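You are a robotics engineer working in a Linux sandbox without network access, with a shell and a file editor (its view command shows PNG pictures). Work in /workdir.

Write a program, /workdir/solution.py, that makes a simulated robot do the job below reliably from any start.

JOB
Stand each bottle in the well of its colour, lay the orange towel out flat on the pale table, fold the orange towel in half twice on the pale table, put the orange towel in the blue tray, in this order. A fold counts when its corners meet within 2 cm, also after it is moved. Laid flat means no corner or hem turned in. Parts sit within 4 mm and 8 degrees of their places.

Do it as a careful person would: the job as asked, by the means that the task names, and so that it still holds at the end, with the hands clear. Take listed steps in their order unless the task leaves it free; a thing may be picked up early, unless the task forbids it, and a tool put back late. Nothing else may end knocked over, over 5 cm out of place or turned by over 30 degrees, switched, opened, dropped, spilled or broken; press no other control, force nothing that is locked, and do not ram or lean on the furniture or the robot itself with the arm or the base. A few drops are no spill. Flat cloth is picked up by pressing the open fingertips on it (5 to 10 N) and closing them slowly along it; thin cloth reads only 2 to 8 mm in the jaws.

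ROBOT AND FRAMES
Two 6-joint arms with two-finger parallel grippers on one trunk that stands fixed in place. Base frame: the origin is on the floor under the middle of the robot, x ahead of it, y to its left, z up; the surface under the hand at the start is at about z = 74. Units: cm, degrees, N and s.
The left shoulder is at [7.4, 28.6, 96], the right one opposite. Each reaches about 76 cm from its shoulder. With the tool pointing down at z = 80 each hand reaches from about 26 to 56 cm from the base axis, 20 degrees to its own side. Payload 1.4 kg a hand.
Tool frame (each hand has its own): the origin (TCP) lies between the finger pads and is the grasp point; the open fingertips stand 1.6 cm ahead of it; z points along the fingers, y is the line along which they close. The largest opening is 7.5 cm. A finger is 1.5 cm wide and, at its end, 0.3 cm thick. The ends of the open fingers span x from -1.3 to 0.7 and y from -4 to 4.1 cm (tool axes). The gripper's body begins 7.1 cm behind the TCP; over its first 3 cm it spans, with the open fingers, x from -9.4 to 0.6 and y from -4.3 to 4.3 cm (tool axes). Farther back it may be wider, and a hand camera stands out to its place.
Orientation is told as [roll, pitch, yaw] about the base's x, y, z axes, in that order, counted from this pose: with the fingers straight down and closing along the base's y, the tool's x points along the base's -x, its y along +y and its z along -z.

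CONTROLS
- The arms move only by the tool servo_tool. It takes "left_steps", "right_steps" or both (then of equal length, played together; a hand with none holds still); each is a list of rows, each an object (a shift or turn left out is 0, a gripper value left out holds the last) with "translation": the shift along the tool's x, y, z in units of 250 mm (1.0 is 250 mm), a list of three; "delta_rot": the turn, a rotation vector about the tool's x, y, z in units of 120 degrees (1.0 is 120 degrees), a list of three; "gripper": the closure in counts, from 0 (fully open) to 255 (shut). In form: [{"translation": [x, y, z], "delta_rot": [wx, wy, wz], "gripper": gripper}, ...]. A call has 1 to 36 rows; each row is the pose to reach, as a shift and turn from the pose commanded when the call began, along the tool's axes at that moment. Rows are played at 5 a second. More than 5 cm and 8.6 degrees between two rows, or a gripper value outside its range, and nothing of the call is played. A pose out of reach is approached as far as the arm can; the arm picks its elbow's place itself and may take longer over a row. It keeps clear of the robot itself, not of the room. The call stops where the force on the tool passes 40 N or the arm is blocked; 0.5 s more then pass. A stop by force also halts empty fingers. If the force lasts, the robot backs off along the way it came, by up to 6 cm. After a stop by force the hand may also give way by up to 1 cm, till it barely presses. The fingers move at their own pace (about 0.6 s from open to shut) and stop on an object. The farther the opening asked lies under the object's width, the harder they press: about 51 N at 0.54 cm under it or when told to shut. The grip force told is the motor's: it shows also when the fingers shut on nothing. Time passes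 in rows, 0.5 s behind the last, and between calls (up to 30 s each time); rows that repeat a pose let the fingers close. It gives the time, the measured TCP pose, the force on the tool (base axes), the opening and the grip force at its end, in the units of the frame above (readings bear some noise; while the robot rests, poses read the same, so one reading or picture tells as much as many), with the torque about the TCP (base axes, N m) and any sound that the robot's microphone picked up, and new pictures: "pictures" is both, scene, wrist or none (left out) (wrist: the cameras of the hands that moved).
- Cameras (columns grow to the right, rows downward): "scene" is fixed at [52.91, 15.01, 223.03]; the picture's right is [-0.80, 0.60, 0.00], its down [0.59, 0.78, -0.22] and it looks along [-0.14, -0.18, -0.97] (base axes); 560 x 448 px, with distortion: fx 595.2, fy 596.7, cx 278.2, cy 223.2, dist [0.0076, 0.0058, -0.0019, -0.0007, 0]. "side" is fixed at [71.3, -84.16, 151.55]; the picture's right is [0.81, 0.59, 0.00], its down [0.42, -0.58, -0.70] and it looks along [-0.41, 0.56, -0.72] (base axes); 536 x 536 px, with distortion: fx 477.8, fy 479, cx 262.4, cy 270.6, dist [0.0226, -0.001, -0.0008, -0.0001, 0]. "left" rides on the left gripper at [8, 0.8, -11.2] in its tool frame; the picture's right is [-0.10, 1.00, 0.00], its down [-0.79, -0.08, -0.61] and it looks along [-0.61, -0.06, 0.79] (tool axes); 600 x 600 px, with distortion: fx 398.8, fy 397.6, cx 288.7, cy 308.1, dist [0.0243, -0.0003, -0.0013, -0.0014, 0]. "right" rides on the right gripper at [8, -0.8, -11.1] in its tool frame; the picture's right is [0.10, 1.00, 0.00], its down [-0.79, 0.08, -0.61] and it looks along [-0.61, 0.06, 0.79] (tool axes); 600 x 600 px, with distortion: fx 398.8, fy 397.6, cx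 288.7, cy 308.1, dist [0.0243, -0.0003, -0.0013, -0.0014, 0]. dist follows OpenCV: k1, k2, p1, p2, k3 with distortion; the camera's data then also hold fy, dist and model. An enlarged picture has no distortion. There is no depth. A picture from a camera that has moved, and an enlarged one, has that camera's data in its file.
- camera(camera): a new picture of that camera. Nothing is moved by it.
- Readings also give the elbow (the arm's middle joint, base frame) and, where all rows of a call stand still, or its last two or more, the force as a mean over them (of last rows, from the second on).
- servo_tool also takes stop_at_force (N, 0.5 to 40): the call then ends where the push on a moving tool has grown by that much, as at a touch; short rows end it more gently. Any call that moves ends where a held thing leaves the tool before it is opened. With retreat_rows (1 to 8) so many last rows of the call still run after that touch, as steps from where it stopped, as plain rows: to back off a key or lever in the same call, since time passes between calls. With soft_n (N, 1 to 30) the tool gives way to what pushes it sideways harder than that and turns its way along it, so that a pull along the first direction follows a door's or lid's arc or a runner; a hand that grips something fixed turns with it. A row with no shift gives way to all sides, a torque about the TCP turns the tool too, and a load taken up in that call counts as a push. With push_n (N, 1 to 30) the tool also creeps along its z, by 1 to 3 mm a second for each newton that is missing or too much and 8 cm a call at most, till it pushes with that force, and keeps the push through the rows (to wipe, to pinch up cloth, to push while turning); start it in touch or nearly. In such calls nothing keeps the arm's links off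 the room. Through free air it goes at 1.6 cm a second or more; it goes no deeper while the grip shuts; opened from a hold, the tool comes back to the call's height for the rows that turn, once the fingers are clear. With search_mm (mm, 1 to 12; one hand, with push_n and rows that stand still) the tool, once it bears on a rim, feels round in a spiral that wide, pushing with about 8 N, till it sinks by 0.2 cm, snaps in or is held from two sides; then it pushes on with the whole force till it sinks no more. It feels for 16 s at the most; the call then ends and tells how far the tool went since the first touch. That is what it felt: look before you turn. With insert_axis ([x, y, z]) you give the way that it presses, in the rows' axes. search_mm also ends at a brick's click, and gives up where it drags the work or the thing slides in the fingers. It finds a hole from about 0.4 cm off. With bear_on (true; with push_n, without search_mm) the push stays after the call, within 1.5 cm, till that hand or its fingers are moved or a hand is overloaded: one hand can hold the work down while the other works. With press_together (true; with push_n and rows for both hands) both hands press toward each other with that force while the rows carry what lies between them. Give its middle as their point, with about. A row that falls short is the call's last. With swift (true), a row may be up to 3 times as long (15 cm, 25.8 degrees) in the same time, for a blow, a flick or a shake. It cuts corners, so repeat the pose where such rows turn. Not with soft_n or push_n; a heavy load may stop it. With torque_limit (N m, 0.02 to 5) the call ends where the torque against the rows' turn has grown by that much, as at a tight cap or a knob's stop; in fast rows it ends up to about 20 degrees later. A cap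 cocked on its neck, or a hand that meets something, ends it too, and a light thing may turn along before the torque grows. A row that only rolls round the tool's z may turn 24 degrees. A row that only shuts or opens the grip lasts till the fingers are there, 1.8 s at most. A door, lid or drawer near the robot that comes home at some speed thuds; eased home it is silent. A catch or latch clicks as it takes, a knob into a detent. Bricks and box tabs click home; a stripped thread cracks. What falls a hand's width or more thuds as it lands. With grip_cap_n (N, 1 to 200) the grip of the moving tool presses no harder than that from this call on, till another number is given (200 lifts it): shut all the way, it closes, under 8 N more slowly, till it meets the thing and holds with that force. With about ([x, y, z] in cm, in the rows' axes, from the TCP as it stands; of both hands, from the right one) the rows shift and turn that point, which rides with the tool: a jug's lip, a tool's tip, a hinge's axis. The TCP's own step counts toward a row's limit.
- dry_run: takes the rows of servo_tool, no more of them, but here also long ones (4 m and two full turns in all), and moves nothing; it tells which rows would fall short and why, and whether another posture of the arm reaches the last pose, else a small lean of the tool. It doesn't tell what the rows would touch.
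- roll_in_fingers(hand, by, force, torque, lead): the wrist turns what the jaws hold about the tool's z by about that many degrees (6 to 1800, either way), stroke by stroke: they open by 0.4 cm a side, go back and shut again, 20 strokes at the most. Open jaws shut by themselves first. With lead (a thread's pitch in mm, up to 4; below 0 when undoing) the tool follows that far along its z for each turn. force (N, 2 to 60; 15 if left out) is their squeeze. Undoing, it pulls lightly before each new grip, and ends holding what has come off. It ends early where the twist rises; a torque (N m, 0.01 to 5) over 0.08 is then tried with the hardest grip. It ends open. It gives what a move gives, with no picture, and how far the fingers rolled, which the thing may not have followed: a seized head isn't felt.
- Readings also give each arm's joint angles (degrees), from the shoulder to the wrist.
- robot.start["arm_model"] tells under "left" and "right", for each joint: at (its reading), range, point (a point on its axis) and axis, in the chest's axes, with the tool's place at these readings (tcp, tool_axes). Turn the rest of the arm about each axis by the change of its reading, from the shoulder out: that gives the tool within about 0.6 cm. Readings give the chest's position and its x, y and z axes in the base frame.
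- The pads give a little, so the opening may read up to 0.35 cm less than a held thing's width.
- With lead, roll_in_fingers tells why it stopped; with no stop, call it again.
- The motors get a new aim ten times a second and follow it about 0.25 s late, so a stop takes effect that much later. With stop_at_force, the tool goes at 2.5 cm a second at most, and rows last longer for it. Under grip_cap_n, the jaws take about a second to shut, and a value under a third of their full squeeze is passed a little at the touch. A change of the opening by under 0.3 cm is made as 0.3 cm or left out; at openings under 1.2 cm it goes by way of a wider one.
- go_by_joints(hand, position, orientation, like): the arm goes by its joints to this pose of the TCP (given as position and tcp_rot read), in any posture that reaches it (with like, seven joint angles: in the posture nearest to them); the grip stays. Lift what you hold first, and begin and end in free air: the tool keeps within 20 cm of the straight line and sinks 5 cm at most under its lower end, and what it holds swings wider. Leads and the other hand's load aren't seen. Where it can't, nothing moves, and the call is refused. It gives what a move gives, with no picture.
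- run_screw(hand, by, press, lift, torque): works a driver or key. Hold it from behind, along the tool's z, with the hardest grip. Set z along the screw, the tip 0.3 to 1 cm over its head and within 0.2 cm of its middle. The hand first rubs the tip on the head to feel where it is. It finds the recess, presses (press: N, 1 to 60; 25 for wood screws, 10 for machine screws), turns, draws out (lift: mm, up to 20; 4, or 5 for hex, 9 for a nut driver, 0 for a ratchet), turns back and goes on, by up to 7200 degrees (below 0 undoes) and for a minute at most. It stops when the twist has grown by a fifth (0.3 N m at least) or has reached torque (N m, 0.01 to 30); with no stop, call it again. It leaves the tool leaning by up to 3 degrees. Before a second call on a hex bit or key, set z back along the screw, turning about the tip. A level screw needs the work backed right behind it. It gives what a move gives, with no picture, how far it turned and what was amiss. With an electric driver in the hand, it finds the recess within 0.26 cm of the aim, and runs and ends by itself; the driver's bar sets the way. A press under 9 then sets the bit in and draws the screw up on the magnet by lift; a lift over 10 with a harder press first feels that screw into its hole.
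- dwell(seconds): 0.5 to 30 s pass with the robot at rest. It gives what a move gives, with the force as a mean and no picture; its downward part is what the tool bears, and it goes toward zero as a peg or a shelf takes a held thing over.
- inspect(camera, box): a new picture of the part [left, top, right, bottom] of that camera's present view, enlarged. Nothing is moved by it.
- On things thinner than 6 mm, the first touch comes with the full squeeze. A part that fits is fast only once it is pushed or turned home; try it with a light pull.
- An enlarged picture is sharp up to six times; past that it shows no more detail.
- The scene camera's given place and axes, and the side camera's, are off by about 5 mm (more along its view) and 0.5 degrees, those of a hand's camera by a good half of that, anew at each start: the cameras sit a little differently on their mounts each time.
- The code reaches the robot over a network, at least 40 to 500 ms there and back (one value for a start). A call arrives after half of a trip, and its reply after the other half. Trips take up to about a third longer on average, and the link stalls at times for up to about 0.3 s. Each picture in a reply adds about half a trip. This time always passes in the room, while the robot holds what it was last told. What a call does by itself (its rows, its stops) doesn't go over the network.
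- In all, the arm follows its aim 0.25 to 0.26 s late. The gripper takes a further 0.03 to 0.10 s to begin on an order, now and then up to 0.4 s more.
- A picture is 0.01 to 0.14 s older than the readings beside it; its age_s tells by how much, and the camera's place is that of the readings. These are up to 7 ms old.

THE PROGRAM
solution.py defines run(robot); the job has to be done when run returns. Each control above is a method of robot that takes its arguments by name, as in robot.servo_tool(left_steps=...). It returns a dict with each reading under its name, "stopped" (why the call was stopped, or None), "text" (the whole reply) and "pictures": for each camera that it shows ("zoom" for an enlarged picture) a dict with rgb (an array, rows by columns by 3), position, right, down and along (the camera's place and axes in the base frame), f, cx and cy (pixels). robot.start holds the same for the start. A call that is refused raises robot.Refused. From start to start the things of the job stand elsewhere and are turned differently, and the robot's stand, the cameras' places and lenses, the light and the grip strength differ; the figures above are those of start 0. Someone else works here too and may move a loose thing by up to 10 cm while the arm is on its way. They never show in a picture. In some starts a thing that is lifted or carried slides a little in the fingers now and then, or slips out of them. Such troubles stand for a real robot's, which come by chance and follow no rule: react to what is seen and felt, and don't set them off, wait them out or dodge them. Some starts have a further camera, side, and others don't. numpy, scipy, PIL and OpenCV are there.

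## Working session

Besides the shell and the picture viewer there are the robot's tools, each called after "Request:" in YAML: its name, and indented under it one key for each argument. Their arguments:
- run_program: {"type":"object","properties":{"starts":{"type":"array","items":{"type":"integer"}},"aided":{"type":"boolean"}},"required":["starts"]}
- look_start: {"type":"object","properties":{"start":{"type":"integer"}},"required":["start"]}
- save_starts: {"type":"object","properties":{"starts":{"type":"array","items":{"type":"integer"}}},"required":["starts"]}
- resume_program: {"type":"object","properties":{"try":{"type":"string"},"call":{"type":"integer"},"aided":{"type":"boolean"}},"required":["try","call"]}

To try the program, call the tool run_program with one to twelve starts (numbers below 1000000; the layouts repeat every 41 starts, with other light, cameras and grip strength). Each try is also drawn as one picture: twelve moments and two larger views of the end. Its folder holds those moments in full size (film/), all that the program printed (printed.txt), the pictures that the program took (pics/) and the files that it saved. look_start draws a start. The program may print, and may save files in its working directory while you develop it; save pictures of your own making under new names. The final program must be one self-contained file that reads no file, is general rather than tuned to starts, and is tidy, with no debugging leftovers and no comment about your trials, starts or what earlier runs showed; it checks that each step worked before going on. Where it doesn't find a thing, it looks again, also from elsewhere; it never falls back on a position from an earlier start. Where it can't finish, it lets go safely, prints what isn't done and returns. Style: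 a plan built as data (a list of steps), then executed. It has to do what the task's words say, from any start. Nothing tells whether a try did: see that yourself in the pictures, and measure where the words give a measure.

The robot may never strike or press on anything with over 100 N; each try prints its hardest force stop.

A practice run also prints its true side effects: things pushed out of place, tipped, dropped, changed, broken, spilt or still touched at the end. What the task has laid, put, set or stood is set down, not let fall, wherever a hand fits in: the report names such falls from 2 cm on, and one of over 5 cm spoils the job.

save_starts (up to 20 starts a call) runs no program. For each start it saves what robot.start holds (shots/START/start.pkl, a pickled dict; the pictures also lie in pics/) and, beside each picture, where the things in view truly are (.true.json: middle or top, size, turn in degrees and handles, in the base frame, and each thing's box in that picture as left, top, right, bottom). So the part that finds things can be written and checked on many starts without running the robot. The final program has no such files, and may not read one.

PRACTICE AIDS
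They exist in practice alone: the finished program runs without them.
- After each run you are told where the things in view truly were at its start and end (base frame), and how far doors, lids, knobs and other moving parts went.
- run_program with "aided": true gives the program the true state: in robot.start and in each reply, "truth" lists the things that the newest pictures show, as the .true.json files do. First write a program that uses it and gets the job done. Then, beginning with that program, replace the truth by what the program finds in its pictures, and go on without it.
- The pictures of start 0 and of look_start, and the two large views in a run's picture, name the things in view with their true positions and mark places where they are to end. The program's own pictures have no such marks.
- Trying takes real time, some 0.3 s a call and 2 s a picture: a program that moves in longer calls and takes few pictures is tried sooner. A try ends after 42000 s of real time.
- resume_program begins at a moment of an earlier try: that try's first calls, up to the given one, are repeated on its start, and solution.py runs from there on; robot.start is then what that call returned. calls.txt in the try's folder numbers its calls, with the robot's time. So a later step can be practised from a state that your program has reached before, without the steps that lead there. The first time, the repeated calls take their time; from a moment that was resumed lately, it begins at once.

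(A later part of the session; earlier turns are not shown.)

```bash
cd /workdir; cat src/p5_bottles.py; grep -v "   mv\|dry run" runs/072_start3/log.txt | grep -n -m3 -B12 -A6 "not where" | cut -c1-200
```

```text
# ---------------------------------------------------------------- bottles

BOTTLE_SQUEEZE = 40
PAD = np.array([0.0, 0.0, 0.8])
YAWS = np.arange(0, 360, 15)

# The hand, the tool's pose in the bottle's frame, the jaws' opening and where the bottle goes.
Transfer = namedtuple("Transfer", "hand grip opening place")
Held = namedtuple("Held", "hand colour grip")


def joined(a, b):
    """Pose b, given in the frame of pose a, in the base frame."""
    return Pose(a.p + (a.R @ b.p[..., None])[..., 0], a.R @ b.R)


def inverted(pose):
    return Pose(-pose.p @ pose.R, pose.R.T)


def grip_at(height, R):
    return Pose(height * UP - R @ PAD, R)


def aloft(pose):
    return Pose(at_height(pose.p, TRAVEL_Z + 2.5), pose.R)


def search_table(rig, room):
    """Find the wall and the towel; gives points that take in the bottles and their holder."""
    clear_view(rig, Grid((17, -15), (55, 55), 4).points(), room.obstacles())
    view, points = rig.look(TABLE.corners()), TABLE.points()
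    room.wall = room.wall or find_wall(view)

    def where(mask):
        return points[morph(mask_from_above(view, mask, TABLE), cv2.MORPH_OPEN, 2)][::7]

    room.cloth = where(coloured(view, "orange") & broad_patches(view, "orange"))
    white = (norm(tint(view)) < 0.12) & (view.rgb[..., 1] * view.balance[1] > 100)
    things = where(np.any([coloured(view, colour) for colour in COLOURS] + [white], axis=0)
                   & ~broad_patches(view, "pale blue"))
    things = things[np.all((things[:, :2] > [16, -35]) & (things[:, :2] < 72), axis=1)
                    & (local(room.wall, things)[:, 1] < -0.8) & ~behind_arms(rig, things)]
    if not len(things):
        raise Trouble("the bottles are not in sight")
    return (things[:, None] + circle(5, count=8)).reshape(-1, 3)


def survey_bench(rig, room):
    """Find the holder, the board and the bottles in a scene view."""
    raise_hands(rig, room.obstacles())
    if len(room.bottles) < len(COLOURS):
        extent = search_table(rig, room)
    else:
        extent = np.vstack([bottle.p + circle(11, count=8) for bottle in room.bottles.values()]
                           + [placed(room.holder.pose, rectangle(34, 16))])
    clear_view(rig, extent[extent[:, 0] > 16], room.obstacles())
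    view = rig.look(extent)
    room.bottles = {}
    room.holder = find_holder(view)
    room.board = find_board(view, room.holder)
    for colour in COLOURS:
        if not room.held or colour != room.held.colour:
            with contextlib.suppress(Trouble):
                room.bottles[colour] = find_bottle(view, room, colour)


def reach_cost(rig, hand, poses, obstacles, opening):
    """The cost of coming down to these poses from above."""
    rise = aloft(poses).p - poses.p
    return sum(weight * awkwardness(rig, hand, shifted(poses, share * rise), obstacles, opening)
               for share, weight in ((0, 1), (0.35, 0.2), (1, 0.5)))


def plan_transfer(rig, room, colour, leans, spins, height, places, place_costs=0.0):
    """The cost of the easiest way to take a bottle to one of these places, and that way."""
    obstacles, openings, plans = room.obstacles(but=[colour]), (5.0, 3.8), []
    for hand, lean in itertools.product(HANDS, leans):
        grips = grip_at(height, attitude(spins, lean))
        picks = joined(room.bottles[colour], grips)
        taking = np.array([reach_cost(rig, hand, picks, obstacles, opening) + 5 - opening
                           for opening in openings])
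        if np.isinf(taking.min()):
            continue
        ends = joined(places, chosen(grips, 0))
        total = (taking[..., None] + reach_cost(rig, hand, ends, obstacles, 3.9) + place_costs
                 + (norm(inverse(hand, picks)[:, None] - inverse(hand, ends)) / 200) ** 2)
        wide, k, m = np.unravel_index(total.argmin(), total.shape)
        place = joined(chosen(ends, m), inverted(chosen(grips, k)))
        plans.append((total.min() + ((lean - np.median(leans)) / 25) ** 2 + 2 * (hand == "right"),
                      Transfer(hand, chosen(grips, k), openings[wide], place)))
    return min(plans, key=lambda plan: plan[0], default=(np.inf, None))


def colourless(view):
    """Where a view shows the dark fingers, deep shade or a label."""
    dark = (view.rgb * view.balance).max(-1) < 75
    return morph(dark | (norm(tint(view)) < 0.17), cv2.MORPH_OPEN, 2)


def see_bottle(view, room, colour):
    """The misfit and the pose of a resting bottle in a hand camera's view."""
    guess = room.bottles[colour]
    region = np.vstack([circle(BOTTLE_RADIUS + 3, z) for z in (-2, BOTTLE_HEIGHT + 2)])
    mask = bottle_mask(view, colour, room.holder, placed(guess, region))
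    others = [morph(coloured(view, other), cv2.MORPH_OPEN, 7) for other in COLOURS if other != colour]
    misfit, seen = refit_bottle(view, mask, guess, np.any([colourless(view) & ~mask] + others, axis=0))
    dbg("before grip", colour, misfit, seen.p - guess.p); dbg_bottle(view, mask, seen, room)  #dbg
    return misfit, seen


def holds_bottle(rig, room):
    return bool(room.held) and 2.3 < rig.arms[room.held.hand].opening < 3.2


def fetch_bottle(rig, room, colour, transfer):
    """Pick a bottle up and bring it high over its place."""
    hand, bottle = transfer.hand, room.bottles[colour]
    make_way(rig, opposite(hand), room.obstacles())
    pick = joined(bottle, transfer.grip)
    approach(rig, {hand: aloft(pick)}, room.obstacles(), opening=transfer.opening)
    if not rig.arms[hand].camera.shows(local(aloft(pick), placed(bottle, BOTTLE)), 25).all():
        rig.go(hand, shifted(pick, (5.5 if stands(bottle) else 3.5) * UP))
    misfit, seen = see_bottle(rig.hand_view(hand), room, colour)
    pick = joined(seen, transfer.grip)
    gap = clearance(hand, pick, room.obstacles(but=[colour]), transfer.opening)
    if misfit > 0.6 or norm(seen.p - bottle.p) > 3 or min(gap + 0.5, rig.arms[hand].slack(pick)) < 0:
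        raise Trouble(f"the {colour} bottle is not where it was")
    descend(rig, hand, pick, 0.3)
    rig.set_jaws([hand], 0.0, rest=2, grip_cap_n=BOTTLE_SQUEEZE)
    if rig.arms[hand].opening > 2.9:
        rig.call("dwell", seconds=0.7)
    room.held = Held(hand, colour, joined(inverted(seen), rig.arms[hand].pose))
    if not holds_bottle(rig, room):
        raise Trouble(f"the {hand} hand missed the {colour} bottle")
    del room.bottles[colour]
    rig.go(hand, shifted(pick, 1.5 * UP), aloft(pick))
    approach(rig, {hand: aloft(joined(transfer.place, transfer.grip))}, room.obstacles())


def held_pose(rig, room):
    if not holds_bottle(rig, room):
        raise Trouble(f"the {room.held.colour} bottle has left the {room.held.hand} hand")
    return joined(rig.arms[room.held.hand].pose, inverted(room.held.grip))


def lower_bottle(rig, room, place, up):
    """Lower the held bottle to the level of a place or to a touch; gives how far it stays above."""
    hand, arm = room.held.hand, rig.arms[room.held.hand]
    above = (held_pose(rig, room).p - place.p) @ up
    for level in np.linspace(above, -0.1, 2 + int(max(above, 0) / 1.6))[1:]:
        stopped = rig.move({hand: [shifted(arm.aim, (level - above) * up)]}, speed=3, loaded=True)
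        above = (held_pose(rig, room).p - place.p) @ up
        dbg("lowered", level, local(place, held_pose(rig, room).p))  #dbg
        if above > level + (0.25 if arm.force[2] > 7 else 0.45):
            if not stopped:
                rig.move({hand: [shifted(arm.aim, (above - level - 0.1) * up)]}, loaded=True)
            break
    return above


def release_bottle(rig, room, place):
    hand, room.bottles[room.held.colour] = room.held.hand, place
    rig.set_jaws([hand], 3.9, grip_cap_n=200, loaded=True)
    room.held = None
    rig.move({hand: [shifted(rig.arms[hand].aim, z * UP) for z in (1.5, 4.5)]})
    raise_hands(rig, room.obstacles(), [hand])


def set_bottle_down(rig, room, place):
    descend(rig, room.held.hand, shifted(joined(place, room.held.grip), 1.2 * UP), 0.5)
    lower_bottle(rig, room, shifted(place, -0.9 * UP), UP)
    release_bottle(rig, room, place)


def sight_well(rig, room):
    """Fit the holder in the hand's camera, from where the hand and its load do not hide the well."""
    hand, colour, _ = room.held
    view, start = rig.hand_view(hand), rig.arms[hand].aim
    shifts = combinations(*[(0, -3, 3, -6, 6, -9, 9)] * 2, (0, 5)).T
    ring = placed(room.over_well(colour, 0), circle(RING_RADIUS))
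    load = np.vstack([placed(held_pose(rig, room), BOTTLE), rig.arms[hand].tip])
    rows = view.pixel(ring - shifts[:, None])[..., 1]
    seen = (view.shows(ring - shifts[:, None], 10) & (rows < view.pixel(load)[:, 1].min())).mean(1)
    if seen[0] < 0.6:
        poses = Pose(start.p + shifts, np.tile(start.R, (len(shifts), 1, 1)))
        cost = awkwardness(rig, hand, poses, room.obstacles(), 3.0) + norm(shifts) - 40 * seen
        rig.go(hand, chosen(poses, cost.argmin()))
        view = rig.hand_view(hand)
        rig.go(hand, start)
    room.holder = fit_holder(view, room.holder)


def insert_bottle(rig, room, colour):
    """Take a standing bottle to its well, and see that it stands there."""
    over_well = partial(room.over_well, colour)
    cost, transfer = plan_transfer(rig, room, colour, range(-50, 51, 10), YAWS, 4.4,
                                   stacked([over_well(-WELL_DEPTH, yaw) for yaw in YAWS]))
    if np.isinf(cost):
        raise Trouble(f"no grip takes the {colour} bottle to its well")
    hand, arm = transfer.hand, rig.arms[transfer.hand]
    facing = bearing(transfer.place.R[:, 0] @ room.holder.pose.R)
    dbg("INSERT", colour, cost, hand, transfer.grip.R[:, 2], transfer.opening)  #dbg
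    fetch_bottle(rig, room, colour, transfer)
    sight_well(rig, room)
    descend(rig, hand, joined(over_well(1.2, facing), room.held.grip), 0.5)
    with contextlib.suppress(Trouble):
        room.holder = fit_holder(rig.hand_view(hand), room.holder)
    rig.settle(hand, joined(over_well(0.6, facing), room.held.grip), 0.1)
    dbg("aligned", local(over_well(0), held_pose(rig, room).p))  #dbg
    seat, up = over_well(-WELL_DEPTH), room.holder.pose.R[:, 2]
    if lower_bottle(rig, room, seat, up) > 0.8:
        rig.move({hand: [arm.aim]}, rest=2, push_n=6, search_mm=6,
                 insert_axis=(-up @ arm.aim.R).tolist())
        dbg("SEARCHED", local(over_well(0), held_pose(rig, room).p))  #dbg
    if local(seat, held_pose(rig, room).p)[2] > 0.8:
        raise Trouble(f"the {colour} bottle does not go into its well")
    release_bottle(rig, room, seat)
    if not shows_seated(rig.hand_view(hand), room, colour):
        survey_bench(rig, room)


def free_places(room, colour, near, upright):
    """Poses in which a bottle can be put down with room around it, and a cost for each."""
    radius = BOTTLE_RADIUS if upright else BOTTLE_HEIGHT / 2
    spots = Grid((23, -6), (52, 56), 3).points().reshape(-1, 3)
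    grounds = room.ground(spots[:, None] + circle(radius + 1.2, count=12))
    spots = at_height(spots, grounds[:, 0])
    gap = np.min([box_distance(box, spots + 2 * UP) for box in room.obstacles(but=[colour, "board"])]
                 + [room.off_towel(spots)], axis=0)
    cost = 4 * np.clip(1 - (gap - radius) / 7, 0, 1) ** 2 + (norm(spots - near) / 40) ** 2
    fit = (np.ptp(grounds, axis=1) == 0) & (gap > radius + 1.5)
    spot, yaw = combinations(np.flatnonzero(fit), YAWS[::2]).astype(int)
    if upright:
        return Pose(spots[spot], turn_by(yaw[:, None] * UP)), cost[spot]
    return lying_pose(spots[spot], yaw), cost[spot]


def park_bottle(rig, room):
    """Put the held bottle down on a free place."""
    (hand, colour, grip), now = room.held, held_pose(rig, room)
    places, costs = free_places(room, colour, now.p, stands(now))
    costs += reach_cost(rig, hand, joined(places, grip), room.obstacles(), 3.9)
    if np.isinf(costs.min()):
        raise Trouble(f"there is no place to put the {colour} bottle down")
    place = chosen(places, costs.argmin())
    approach(rig, {hand: aloft(joined(place, grip))}, room.obstacles())
    set_bottle_down(rig, room, place)


def part_bottles(rig, room, colour):
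    """Open the fingers in the groove between a lying bottle and its neighbour."""
    middles = {name: placed(bottle, 3 * UP) for name, bottle in room.bottles.items()
               if not stands(bottle)}
    pair = sorted(middles, key=lambda name: norm(middles[name] - middles[colour]))[:2]
    groove = np.mean([middles[name] for name in pair], axis=0) + 1.05 * UP
    flip, lean = combinations((0, 180), range(-40, 41, 10))
    poses = tip_pose(groove, attitude(bearing(room.bottles[colour].R[:, 2]) + flip, lean))
    costs = {hand: awkwardness(rig, hand, poses, room.obstacles(but=pair), 3.0) + (lean / 25) ** 2
             for hand in HANDS}
    hand = min(HANDS, key=lambda name: costs[name].min())
    if not 2 < norm(middles[pair[0]] - middles[pair[-1]]) < 4.8 or np.isinf(costs[hand].min()):
        raise Trouble(f"the {colour} bottle lies where no hand can take it")
    pose = chosen(poses, costs[hand].argmin())
    make_way(rig, opposite(hand), room.obstacles())
    approach(rig, {hand: aloft(pose)}, room.obstacles(), opening=0.0)
    descend(rig, hand, shifted(pose, 1.2 * UP), 0.2)
    pose = shifted(rig.arms[hand].aim, -1.2 * UP)
    rig.go(hand, pose, opening=[0, 0, 1.3, 1.7, 2.1, 2.5, 2.9], loaded=True)
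    rig.hand_view(hand)  #dbg
    rig.go(hand, aloft(pose))
    survey_bench(rig, room)


def plan_righting(rig, room, colour):
    """How to stand a lying bottle on a free place, or else lay it where that can be done."""
    def best(leans, height, places, costs):
        few = np.argsort(costs)[:900]
        return min((plan_transfer(rig, room, colour, sign * leans, [spin], height,
                                  chosen(places, few), costs[few])
                    for sign, spin in ((1, 0), (-1, 180))), key=lambda plan: plan[0])

    near = room.bottles[colour].p
    cost, transfer = best(np.arange(36, 61, 6), 4.4, *free_places(room, colour, near, True))
    if cost < 12:
        return cost, transfer
    places, costs = free_places(room, colour, near, False)
    later = np.min([reach_cost(rig, hand, joined(places, grip_at(4.4, R)),
                               room.obstacles(but=[colour]), 5.0) + (hand == "right")
                    for hand in HANDS for R in (attitude(0, 54), attitude(180, -48))], axis=0)
    return best(np.arange(60, 121, 15), 3.0, places, costs + 2 * later)


def seat_bottle(rig, room, colour):
    """Stand a bottle in its well, by way of other places if it lies."""
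    for _ in range(4):
        if colour not in room.bottles:
            raise Trouble(f"the {colour} bottle is not in sight")
        if stands(room.bottles[colour]):
            insert_bottle(rig, room, colour)
            return
        cost, transfer = plan_righting(rig, room, colour)
        if np.isinf(cost):
            dbg("PART", colour)  #dbg
            part_bottles(rig, room, colour)
        else:
            dbg("STAND", colour, cost, transfer.hand, transfer.grip.R[:, 2], transfer.opening, transfer.place.p, stands(transfer.place))  #dbg
            fetch_bottle(rig, room, colour, transfer)
            set_bottle_down(rig, room, transfer.place)


def all_seated(room):
    return all(map(room.seated, COLOURS))


def seat_next_bottle(rig, room):
    """A well by the wall comes first, then standing bottles, then those with few neighbours."""
    def rank(colour):
        bottle = room.bottles.get(colour)
        if not bottle:
            return 9
        if local(room.wall, room.over_well(colour, 0).p)[1] > -7.5:
            return -1
        return 0 if stands(bottle) else sum(norm(other.p - bottle.p) < 4.5
                                            for other in room.bottles.values())

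    colour = min(itertools.filterfalse(room.seated, COLOURS),
                 key=lambda colour: (room.tries[colour] // 2, rank(colour)))
    room.tries[colour] += 1
    seat_bottle(rig, room, colour)
    if all_seated(room):
        survey_bench(rig, room)


52-[105 148s] STAND blue 0.52 left [ 0.74 -0.   -0.67] 5.0 [38.  0. 74.] True
53-[108 152s] before grip blue 0.05 [0.15 0.15 0.  ]
54-[114 163s] lowered 0.99 [0.01 0.15 1.43]
55-[115 165s] lowered -0.1 [0.81 0.01 1.28]
56-[119 169s] INSERT blue 1.59 left [ 0.17  0.04 -0.98] 5.0
57-[121 174s] before grip blue 0.08 [0.84 0.69 0.  ]
58-[124 181s] TROUBLE stopped in row 4 (left hand): the held thing left the tool; the commanded pose is now the measured one 
59-[128 186s] holder fit 1354 1354 0.11 [-0.05 -0.09  0.    0.   -0.06  0.03]
60-[128 186s] bottle blue [np.float64(1.82), np.float64(0.08), np.float64(0.24)] [36.9   1.56 76.35] [-0.44  0.9   0.  ]
61-[128 186s] STEP stand each bottle in its well 6
62-[128 186s] STAND blue 3.77 left [ 0.67 -0.   -0.74] 5.0 [35.   6.  74.9] True
63-[131 194s] before grip blue 1.65 [1.35 1.1  0.  ]
64:[131 194s] TROUBLE the blue bottle is not where it was 
65-[135 201s] holder fit 1291 1292 0.11 [-0.04  0.01  0.    0.   -0.08  0.07]
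66-[135 201s] bottle blue [np.float64(1.8), np.float64(0.1), np.float64(0.26)] [36.91  1.53 76.35] [-0.44  0.9   0.  ]
67-[135 201s] STEP stand each bottle in its well 7
68-[135 201s] STAND blue 3.77 left [ 0.67 -0.   -0.74] 5.0 [35.   6.  74.9] True
69-[138 209s] before grip blue 1.67 [1.24 1.09 0.  ]
70:[138 209s] TROUBLE the blue bottle is not where it was 
71-[142 216s] holder fit 1302 1302 0.11 [-0.05 -0.11 -0.    0.   -0.09  0.04]
72-[142 216s] bottle blue [np.float64(1.79), np.float64(0.1), np.float64(0.26)] [36.92  1.53 76.35] [-0.44  0.9   0.  ]
73-[142 216s] STEP stand each bottle in its well 8
74-[142 216s] STAND blue 3.77 left [ 0.67 -0.   -0.74] 5.0 [35.   6.  74.9] True
75-[145 224s] before grip blue 1.66 [0.38 0.4  0.  ]
76:[145 224s] TROUBLE the blue bottle is not where it was 
77-[149 231s] holder fit 1268 1269 0.11 [-0.04  0.02  0.    0.   -0.05  0.05]
78-[149 231s] bottle blue [np.float64(1.79), np.float64(0.1), np.float64(0.26)] [36.92  1.53 76.35] [-0.44  0.9   0.  ]
79-[149 231s] STEP stand each bottle in its well 9
80-[149 231s] STAND blue 3.77 left [ 0.67 -0.   -0.74] 5.0 [35.   6.  74.9] True
81-[152 240s] before grip blue 1.62 [0.99 0.82 0.  ]
82-[152 240s] TROUBLE the blue bottle is not where it was 
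```

```bash
cd /workdir; sed -n 1,228p src/p4_see.py
```

```text
# ---------------------------------------------------------------- seeing rigid things

COLOURS = ("red", "purple", "yellow", "blue", "green")
# Hue, its tolerance and the least saturation, on logarithmic colour ratios.
HUES = {"red": (8, 20, 0.55), "purple": (-55, 25, 0.33), "yellow": (85, 13, 0.6),
        "blue": (-138, 26, 0.25), "green": (135, 22, 0.55), "orange": (49, 19, 0.52),
        "pale blue": (-157, 14, 0.22)}
TABLE = Grid((12, -85), (88, 64), 0.25)
BENCH = Grid((13, -12), (64, 64), 0.125)
DIRECTIONS = circle(1, count=36)[:, :2].T

BOTTLE_RADIUS, BOTTLE_HEIGHT = 1.45, 8.0
BOTTLE = np.vstack([circle(1.3), circle(1.42, 0.15), circle(1.42, 5.8), circle(0.83, 7.95)])
HOLDER_SIZE, BOARD_SIZE, TRAY_SIZE = np.array([[24.4, 5.6, 2.8], [26, 19, 0.9], [33, 24, 3.5]])
BOARD_Z = TABLE_Z + BOARD_SIZE[2]
WELLS = np.outer(np.arange(-2, 3), [4.8, 0, 0])
RING_RADIUS, WELL_DEPTH = 1.91, 2.3
TRAY = np.vstack([corner + circle(2.2, z) for corner in rectangle(*TRAY_SIZE[:2] - 4.4)
                  for z in (2.0, TRAY_SIZE[2])])

# The pose of the holder's top face, and the place on it of each colour's well.
Holder = namedtuple("Holder", "pose wells")


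def tint(view):
    return -np.diff(np.log(blurred(view.rgb, 0.7) * view.balance + 8), axis=-1) - [0.04, 0.08]


def coloured(view, colour, strength=1.0):
    hue, tolerance, least = HUES[colour]
    tints = tint(view)
    return (abs(wrapped(bearing(tints) - hue)) < tolerance) & (norm(tints) > strength * least)


def mask_from_above(view, mask, grid, z=TABLE_Z):
    return view.from_above(mask.astype(np.float32), grid, z) > 0.5


def broad_patches(view, colour):
    """Where a scene view shows more of a colour than a bottle has, with a margin."""
    broad = morph(mask_from_above(view, coloured(view, colour), TABLE), cv2.MORPH_ERODE, 9)
    return sample(morph(broad, cv2.MORPH_DILATE, 18), TABLE.pixel(view.table_points())) > 0.5


def wooden(view):
    tints = tint(view)
    return ((abs(bearing(tints) - 65) < 25) & (abs(norm(tints) - 0.33) < 0.2)
            & (view.rgb[..., 1] * view.balance[1] > 55))


def moved(pose, change):
    """A pose that is shifted along the base's axes and turned about its own."""
    return Pose(pose.p + change[:3], pose.R @ turn_by(change[3:]))


def fit_outline(view, mask, shape, guess, spread, hidden=None):
    """The misfit and the pose at which a convex shape has the outline of the mask.

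    spread tells how far each of the pose's six values may be from the guess.
    """
    outline = cv2.convexHull(np.argwhere(mask)[:, ::-1])[:, 0]
    seen = outline @ DIRECTIONS
    unseen = view.rgb.max(-1) == 0 if hidden is None else hidden | (view.rgb.max(-1) == 0)
    unseen[[0, -1]] = unseen[:, [0, -1]] = True
    cut_off = sample(morph(unseen, cv2.MORPH_DILATE, 3), outline[seen.argmax(0)]) > 0
    scale = norm(guess.p - view.pose.p) / view.K[0, 0]

    def misses(values):
        points = placed(moved(guess, values * spread), shape)
        over = (view.pixel(points) @ DIRECTIONS).max(0) - seen.max(0) - 0.3
        return np.where(cut_off, np.minimum(over, 0), over)

    values = least_squares(lambda v: np.r_[misses(v) / 1.5, v], np.zeros(6), loss="soft_l1",
                           max_nfev=25).x
    return scale * np.sqrt(np.mean(misses(values) ** 2)), moved(guess, values * spread)


def ring_masks(view, grid, z):
    """For each colour, its thin traces on a grid."""
    masks = [mask_from_above(view, coloured(view, colour), grid, z) for colour in COLOURS]
    radius = round(0.45 / grid.step)
    return [mask & ~morph(morph(mask, cv2.MORPH_ERODE, radius), cv2.MORPH_DILATE, radius + 2)
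            for mask in masks]


def find_holder(view):
    top = BOARD_Z + HOLDER_SIZE[2]
    off_ring = abs(norm(Grid.around([0, 0], 2.7, BENCH.step).points(0)) - RING_RADIUS)
    kernel = (off_ring < 0.25) / np.sum(off_ring < 0.25)
    rings = np.stack([cv2.filter2D(mask.astype(np.float32), -1, kernel)
                      for mask in ring_masks(view, BENCH, top)], -1)
    best = rings.max(-1)
    middles = BENCH.point(np.c_[np.unravel_index(np.argsort(-best, None)[:400], best.shape)], top)
    rows = middles[:, None, None] + WELLS @ turn_by(-np.arange(180)[:, None] * UP)
    scores = sample(best, BENCH.pixel(rows).reshape(len(middles), -1, 2)).reshape(-1, 5).sum(-1)
    if scores.max() < 1.0:
        raise Trouble("the bottle holder is not in sight")
    row = rows.reshape(-1, 5, 3)[scores.argmax()]
    order = linear_sum_assignment(-sample(rings, BENCH.pixel(row)))[1]
    wells = {COLOURS[k]: well for k, well in zip(order, WELLS)}
    return fit_holder(view, Holder(frame(row[2], bearing(row[4] - row[0])), wells))


def fit_holder(view, holder):
    """The holder where this view shows its rings, which must be near where they are expected."""
    grid = Grid.around(holder.pose.p, 13.5, 0.06)
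    spread = np.array([0.7, 0.7, 0.25, 1.0, 2.0, 2.0])
    traces = [grid.point(np.argwhere(mask)[::3], holder.pose.p[2])
              for mask in ring_masks(view, grid, holder.pose.p[2])]
    wells = np.repeat([holder.wells[colour] for colour in COLOURS], list(map(len, traces)), axis=0)
    rays = np.vstack(traces) - view.pose.p

    def off_ring(values):
        pose = moved(holder.pose, values * spread)
        eye, slopes = local(pose, view.pose.p), rays @ pose.R
        return norm(eye - slopes * eye[2] / slopes[:, 2:] - wells) - RING_RADIUS

    values = np.zeros(6)
    for band in (1.2, 0.6, 0.35):
        near = abs(off_ring(values)) < band
        if near.sum() < 250:
            raise Trouble("the bottle holder is not where it was")
        weights = near * 40 / norm(rays)
        values = least_squares(lambda v: np.r_[weights * off_ring(v), v], values).x
    if near.sum() < 0.75 * np.sum(abs(off_ring(values)) < 0.8):
        raise Trouble("the bottle holder is not where it was")
    dbg("holder fit", near.sum(), np.sum(abs(off_ring(values)) < 0.8), off_ring(values)[near].std(), values * spread)  #dbg
    return holder._replace(pose=moved(holder.pose, values * spread))


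def bottle_mask(view, colour, holder, region, barred=False):
    """What a view shows of a bottle within the hull of some points, without its well's ring."""
    mask = coloured(view, colour) & (hull_mask(view.rgb.shape, view.pixel(region)) > barred)
    well = holder.wells[colour]
    scale = view.K[0, 0] / norm(placed(holder.pose, well) - view.pose.p)
    marks = np.vstack([well + circle(2.7), well + rectangle(4, 5.6) - 2.5 * UP])
    mask &= (~hull_mask(mask.shape, view.pixel(placed(holder.pose, marks)))
             | morph(mask, cv2.MORPH_OPEN, int(np.ceil(0.33 * scale))))
    scale = view.K[0, 0] / norm(np.mean(region, axis=0) - view.pose.p)
    parts = patches(mask, 0.25 * scale ** 2)
    if not parts or parts[0].sum() < 2 * scale ** 2:
        raise Trouble(f"the {colour} bottle is not in sight")
    apart = cv2.distanceTransform((~parts[0]).astype(np.uint8), cv2.DIST_L2, 3) / scale
    return np.any([part for part in parts if apart[part].min() < 2.9], axis=0)


def lying_pose(spot, facing):
    return Pose(spot + BOTTLE_RADIUS * UP - BOTTLE_HEIGHT / 2 * heading(facing),
                turn_by(np.multiply.outer(facing, UP)) @ turn("y", 90))


def stands(bottle):
    return bottle.R[2, 2] > 0.7


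def refit_bottle(view, mask, guess, hidden=None):
    """Fit a resting bottle, which can only be shifted and turned on what bears it."""
    spread = np.array([3, 3, 0, 0 if stands(guess) else 30, 0, 0])
    return fit_outline(view, mask, BOTTLE, guess, spread, hidden)


def shows_seated(view, room, colour):
    """Whether a bottle's top shows over its well, if only palely where it glints."""
    top = placed(room.over_well(colour, -WELL_DEPTH), np.vstack([circle(1, 6.1), circle(0.6, 7.5)]))
    return sample(coloured(view, colour, 0.45), view.pixel(top)).mean() > 0.75


def find_bottle(view, room, colour):
    """The pose of a bottle: its origin is the middle of its bottom, and z points to its cap."""
    if shows_seated(view, room, colour):
        return room.over_well(colour, -WELL_DEPTH)
    region = placed(room.wall, rectangle(90, 100) + [0, -50.1, 2])
    mask = bottle_mask(view, colour, room.holder, region, broad_patches(view, "pale blue"))
    middle = np.argwhere(mask).mean(0)[::-1]
    foot = view.point(middle, BOARD_Z + 3.8)
    trace = view.point(np.argwhere(mask)[:, ::-1], TABLE_Z + BOTTLE_RADIUS)
    along = bearing(np.linalg.eigh(np.cov(trace.T))[1][:, 2])
    foot, spot = (at_height(point, room.ground(point)) for point in (foot, trace.mean(0)))
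    guesses = [frame(foot, 0), lying_pose(spot, along), lying_pose(spot, along + 180)]
    others = np.any([coloured(view, other) for other in COLOURS if other != colour], axis=0)
    fits = [refit_bottle(view, mask, guess, others) for guess in guesses]
    pose = min(fits, key=lambda fit: fit[0])[1]
    level = room.ground(placed(pose, 3 * UP)) + BOTTLE_RADIUS * (not stands(pose))
    misfit, pose = refit_bottle(view, mask, Pose(at_height(pose.p, level), pose.R), others)
    dbg("bottle", colour, [round(fit[0], 2) for fit in fits], pose.p, pose.R[:, 2])  #dbg
    if misfit > 0.65:
        raise Trouble(f"the {colour} bottle cannot be made out")
    return pose


def find_board(view, holder):
    """The pose of the board along which the holder lies, from its four faint edges."""
    grid = Grid.around(holder.pose.p, 38, 0.2)
    bare = morph(mask_from_above(view, wooden(view), grid, BOARD_Z), cv2.MORPH_ERODE, 3)
    shades = np.dstack([np.log(view.rgb.mean(2) + 8), 3 * tint(view)]).astype(np.float32)
    shades = blurred(view.from_above(shades, grid, BOARD_Z), 1.0)
    slopes = [bare[..., None] * np.clip(np.gradient(shades, axis=k), -0.03, 0.03) for k in (0, 1)]
    cells = np.round(BOARD_SIZE[:2] / grid.step).astype(int)
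    offsets = grid.points(0) - at_height(holder.pose.p, 0)
    candidates = []
    for yaw in bearing(holder.pose.R[:, 0]) + np.arange(-36, 37, 1.5):
        R = turn("z", yaw)
        pixels = grid.pixel(holder.pose.p + offsets @ R.T)
        score = -9.0 * (norm(offsets) > 20)
        for k, window in enumerate([(cells[1], 1), (1, cells[0])]):
            across = sample(R[0, k] * slopes[0] + R[1, k] * slopes[1], pixels)
            edge = np.sqrt(norm(cv2.blur(across, window)))
            score += np.roll(edge, cells[k] // 2, k) + np.roll(edge, -cells[k] // 2, k)
        middle = holder.pose.p + R @ offsets.reshape(-1, 3)[score.argmax()]
        candidates.append((score.max(), Pose(at_height(middle, TABLE_Z), R)))
    return max(candidates, key=lambda candidate: candidate[0])[1]


def find_wall(view):
    """A frame at the table's left end, where a wall stands; its y points into the wall."""
    wood = morph(mask_from_above(view, wooden(view), TABLE), cv2.MORPH_OPEN, 3)
    top = (patches(wood) or [wood])[0]
    rows = np.arange(30, 200, 5)
    ends = TABLE.point(np.c_[rows, top.shape[1] - top[rows, ::-1].argmax(1)])
    lines = [frame(end, facing) for end in ends for facing in range(-4, 5)]

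    def support(line):
        beyond = local(line, ends)[:, 1]
        return np.sum(abs(beyond) < 0.3) - 2 * np.sum(beyond > 1)

    return max(lines, key=support)
```

```bash
cd /workdir; grep -v "   mv\|dry run\|holder fit\|STEP" runs/072_start3/log.txt | awk 'NR>44 && NR<130' | grep -v "bottle blue\|STAND\|TROUBLE the blue" | cut -c1-160; python3 -c "
import cv2,numpy as np,glob
fs=sorted(glob.glob('/workdir/runs/072_start3/d*_b.jpg'));print([f[-10:] for f in fs])
I=[cv2.imread(f) for f in fs if f[-10:-6] in ('d108','d121','d131')];cv2.imwrite('/workdir/viz/a.jpg',np.hstack(I))"; sed -n '/^\[114 /,/^\[125 /p' runs/072_start3/log.txt | cut -c1-220
```

```text
[131 194s] before grip blue 1.65 [1.35 1.1  0.  ]
[138 209s] before grip blue 1.67 [1.24 1.09 0.  ]
[145 224s] before grip blue 1.66 [0.38 0.4  0.  ]
[152 240s] before grip blue 1.62 [0.99 0.82 0.  ]
[159 255s] before grip blue 1.65 [0.39 0.35 0.  ]
[166 270s] before grip blue 1.65 [1.78 1.49 0.  ]
[173 286s] before grip blue 1.66 [0.35 0.35 0.  ]
[180 300s] before grip blue 1.61 [0.38 0.31 0.  ]
[187 316s] before grip blue 1.66 [0.36 0.35 0.  ]
[194 331s] before grip blue 1.66 [0.42 0.31 0.  ]
[201 346s] before grip blue 1.65 [0.35 0.35 0.  ]
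[208 361s] before grip blue 1.65 [0.24 0.33 0.  ]
[215 376s] before grip blue 1.66 [0.08 0.22 0.  ]
[222 391s] before grip blue 1.64 [0.22 0.18 0.  ]
[229 406s] before grip blue 1.62 [0.39 0.25 0.  ]
[236 421s] before grip blue 1.66 [0.3  0.35 0.  ]
[243 436s] before grip blue 1.65 [0.12 0.2  0.  ]
[250 451s] before grip blue 1.65 [0.77 0.67 0.  ]
[257 466s] before grip blue 1.65 [0.38 0.25 0.  ]
[264 481s] before grip blue 1.67 [0.22 0.19 0.  ]
[271 496s] before grip blue 0.04 [-0.51 -0.15  0.  ]
[277 508s] lowered 1.01 [-0.15 -0.13  1.06]
[278 509s] lowered -0.1 [ 0.73 -0.25  0.93]
[282 513s] INSERT blue 1.53 left [-0.15 -0.09 -0.98] 5.0
[284 516s] before grip blue 0.05 [0.64 0.03 0.  ]
['d027_b.jpg', 'd044_b.jpg', 'd061_b.jpg', 'd077_b.jpg', 'd094_b.jpg', 'd108_b.jpg', 'd121_b.jpg', 'd131_b.jpg', 'd138_b.jpg', 'd145_b.jpg', 'd152_b.jpg', 'd159_b.jpg', 'd166_b.jpg', 'd173_b.jpg', 'd180_b.jpg', 'd187_b.jpg', 'd194_b.jpg', 'd201_b.jpg', 'd208_b.jpg', 'd215_b.jpg', 'd222_b.jpg', 'd229_b.jpg', 'd236_b.jpg', 'd243_b.jpg', 'd250_b.jpg', 'd257_b.jpg', 'd264_b.jpg', 'd271_b.jpg', 'd284_b.jpg']
[114 163s]    mv l tip [38.18  0.42 78.34] err [-0.06  0.1   0.42] 0.25 F [-0.4  1.5  3.2] w 2.7   
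[114 163s] lowered 0.99 [0.01 0.15 1.43]
[115 165s]    mv l tip [38.7   0.59 78.22] err [0.42 0.27 1.73] 4.0 F [-1.9 -1.4  8. ] w 2.7   
[115 165s] lowered -0.1 [0.81 0.01 1.28]
[116 166s]    mv l tip [38.5   0.65 78.41] err [0.26 0.31 0.68] 2.08 F [ 0.1 -0.6  1.5] w 2.7   
[117 167s]    mv l tip [38.23  0.59 78.08] err [0.01 0.24 0.4 ] 0.56 F [-0.5 -0.2 -1.2] w 3.91 {'grip_cap_n': 200}  
[118 168s]    mv l tip [38.28  0.66 82.45] err [0.07 0.3  0.26] 0.59 F [-0.5  0.3 -0.8] w 3.91   
[119 169s]    mv l tip [38.44  0.27 88.27] err [ 0.21 -0.09  0.27] 0.73 F [ 1.  -3.4  0.3] w 3.91   
[119 169s] INSERT blue 1.59 left [ 0.17  0.04 -0.98] 5.0
[120 174s]    mv l tip [38.09  0.14 89.02] err [-0.08 -0.04  0.07] 0.68 F [-2.9  2.2 -0.2] w 5.02   
[121 174s] before grip blue 0.08 [0.84 0.69 0.  ]
[122 177s]    mv l tip [39.05  1.01 77.87] err [0.05 0.13 0.24] 0.52 F [-0.5 -0.4  0.1] w 5.02   
[123 179s]    mv l tip [38.97  1.01 77.8 ] err [-0.02  0.13  0.17] 0.47 F [-2.   1.2  0.7] w 2.81 {'grip_cap_n': 40}  
[124 181s]    mv l tip [38.91  0.65 88.76] err [-0.1  -0.22 -0.19] 0.47 F [-0.1  1.   0. ] w 0.0  stopped in row 4 (left hand): the held thing left the tool; the commanded pose is now the measured one 
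[124 181s] TROUBLE stopped in row 4 (left hand): the held thing left the tool; the commanded pose is now the measured one 
[125 182s]    mv l tip [38.91  0.65 88.77] err [ 0.01 -0.01  0.01] 0.02 F [-0.4 -0.2  0.7] w 3.89 {'grip_cap_n': 200}  
```

View /workdir/viz/a.jpg

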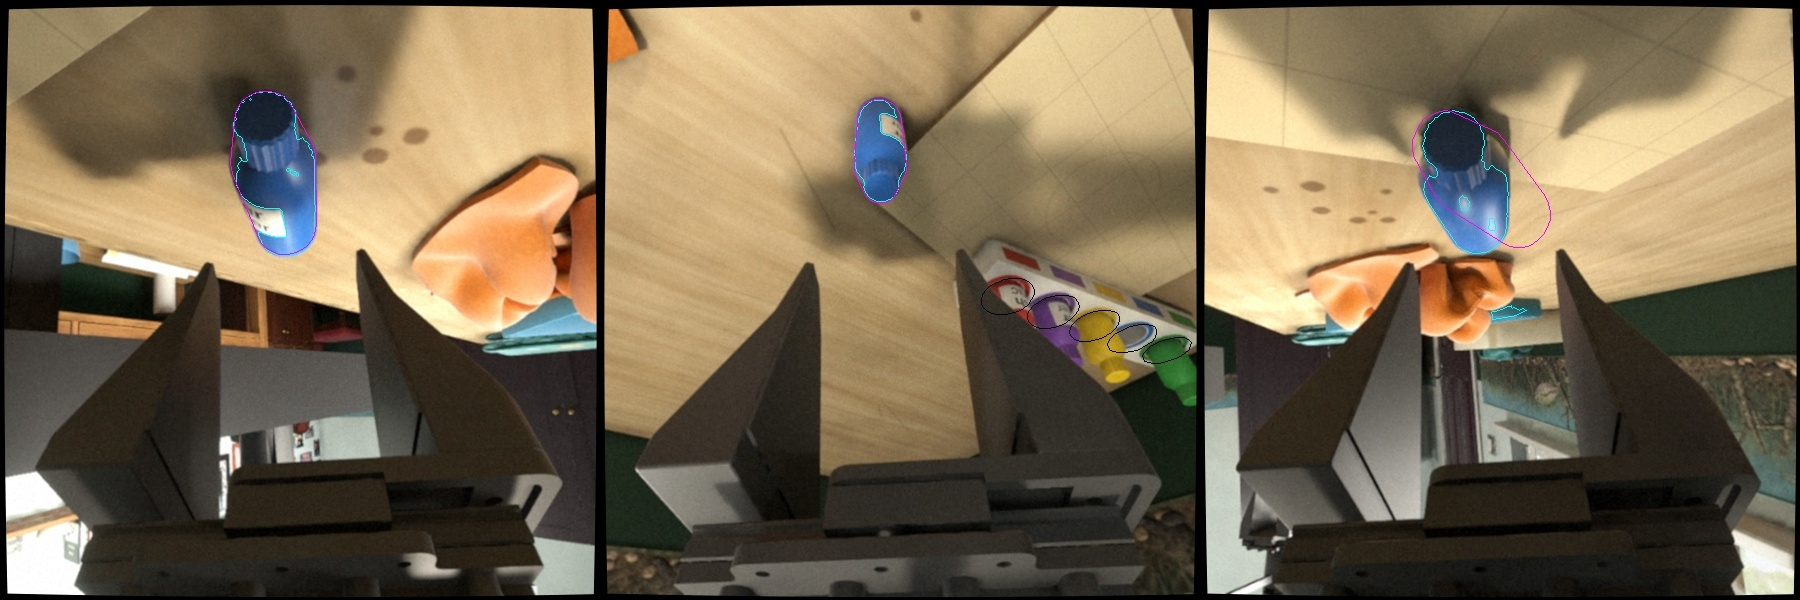

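```bash
cd /workdir; cat > /tmp/e.py <<'EOF'
import sys;sys.path.insert(0,'/workdir/dev')
from ed import *
sub('p5_bottles','''    misfit, seen = refit_bottle(view, mask, guess, np.any([colourless(view) & ~mask] + others, axis=0))
''','''    hidden = np.any([colourless(view) & ~mask] + others, axis=0)
    misfit, seen = refit_bottle(view, mask, guess, hidden)
    if misfit > 0.6:
        # Something of the same colour shows behind the bottle.
        misfit, seen = refit_bottle(view, patches(mask)[0], guess, hidden)
''')
sub('p7_cloth','leans=range(-36, 43, 6)','leans=range(-30, 43, 6)')
sub('p8_towel','''over(max(reach - 30, 11), 16, span, -20, 30),
                over(6.5, 7, span, -SPLAY, 20), over(0.5, 1.6, span, -SPLAY, 15)],''','''over(max(reach - 30, 14), 16, span, -20, 30),
                over(9.3, 7, span, -SPLAY, 20), over(3.4, 1.6, span, -SPLAY, 15)],''')
sub('p8_towel','''FIRST_FOLD = Fold(1, (4.6, 6.7, 3.0), (-2.7, 2.7), [(0, 9), (-3.5, 20)],
                  [(-18, 16), (-9, 13.5), (-3, 6.5)], (0.3, 0.3), 1.0)
SECOND_FOLD = Fold(2, (4.6, 6.7, 6.5), (-2.8, 2.5),''','''FIRST_FOLD = Fold(1, (5.2, 6.7, 3.0), (-2.7, 2.7), [(0, 9), (-3.5, 20)],
                  [(-18, 16), (-9, 13.5), (-3, 6.5)], (0.3, 1.4), 0.25)
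SECOND_FOLD = Fold(2, (4.6, 6.7, 6.5), (-2.4, 2.0),''')
fn('p8_towel','halve_towel','''
def halve_towel(rig, room):
    """Fold the flat towel, or first nudge it away from the robot if the hands need the room."""
    if lies_in_reach(rig, room, FIRST_FOLD):
        fold_over(rig, room, FIRST_FOLD)
    else:
        slide_towel(rig, room, fit_sheet(room.towel).pose, 0, [23.0],
                    [((ahead, 10), (ahead, -10)) for ahead in (10, 7, 4)])
        survey_towel(rig, room)
''')
EOF
python3 /tmp/e.py; python3 dev/build.py all
python3 - <<'EOF'
p='/workdir/dev/w1.py';s=open(p).read()
s=s.replace("room.towel=sheet(Pose(placed(lane,[20.2,0,0]),lane.R),44.8,29.8);do('fold1',lambda:halve_towel(rig,room));room.towel=sheet(Pose(placed(lane,[24.7,0,0]),lane.R),44.8,29.3)","room.towel=sheet(Pose(placed(lane,[20.8,0,0]),lane.R),44.8,29.8);do('fold1',lambda:halve_towel(rig,room));room.tries.clear();room.towel=sheet(Pose(placed(lane,[22.8,0,0]),lane.R),44.8,29.3)")
s=s.replace("room.packet_facing=0;do('put'","room.packet_facing=90;do('put'").replace("if a[0]=='in reach' and a[2]>5:","if a[0]=='hems' and a[1]>6: out.append(('hems',round(float(a[1]),1)))\n    if a[0]=='  carry' and a[2]>9: out.append(('carry',a[1][-1][1].round(),round(float(a[2]),1)))\n    if a[0]=='in reach' and a[2]>5 and (a[1]==2 or a[2]<99):")
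open(p,'w').write(s)
EOF
ONLY=fold1,fold2,put dev/w.sh
```

```text
2611 lines
0 0 gap 4.0 [ 23.8 -11. ] 4.0 [(2, 5.3)] 111s sim 5s cpu
2 0 gap 4.5 [ 23.8 -13. ] -4.0 [(2, 8.4)] 108s sim 4s cpu
3 0 gap 4.1 [ 23.8 -16.5] -4.0 [('slide', inf)] 113s sim 5s cpu
6 4.5 gap 4.8 [23.8 -6.5] -4.0 [(2, 5.9)] 106s sim 4s cpu
8 10 gap 3.9 [ 23.8 -18.5] 4.0 [(2, 6.5)] 106s sim 4s cpu
12 6 gap 4.5 [ 23.8 -12.5] -4.0 [(2, 7.7)] 108s sim 4s cpu
13 0 gap 4.7 [ 23.8 -12. ] -4.0 [(2, 7.5)] 113s sim 4s cpu
14 6 gap 4.7 [ 23. -13.] 0.0 [(2, 7.9)] 106s sim 5s cpu
23 0 gap 5.5 [ 23.8 -19.5] -4.0 [('slide', inf), ('slide', inf), (2, 5.3)] 104s sim 5s cpu
26 3 gap 4.6 [ 23. -13.] 0.0 [('hems', 30.1)] 113s sim 4s cpu
27 4.5 gap 4.4 [24.6 -3.5] -8.0 [(2, 13.7)] 101s sim 5s cpu
```

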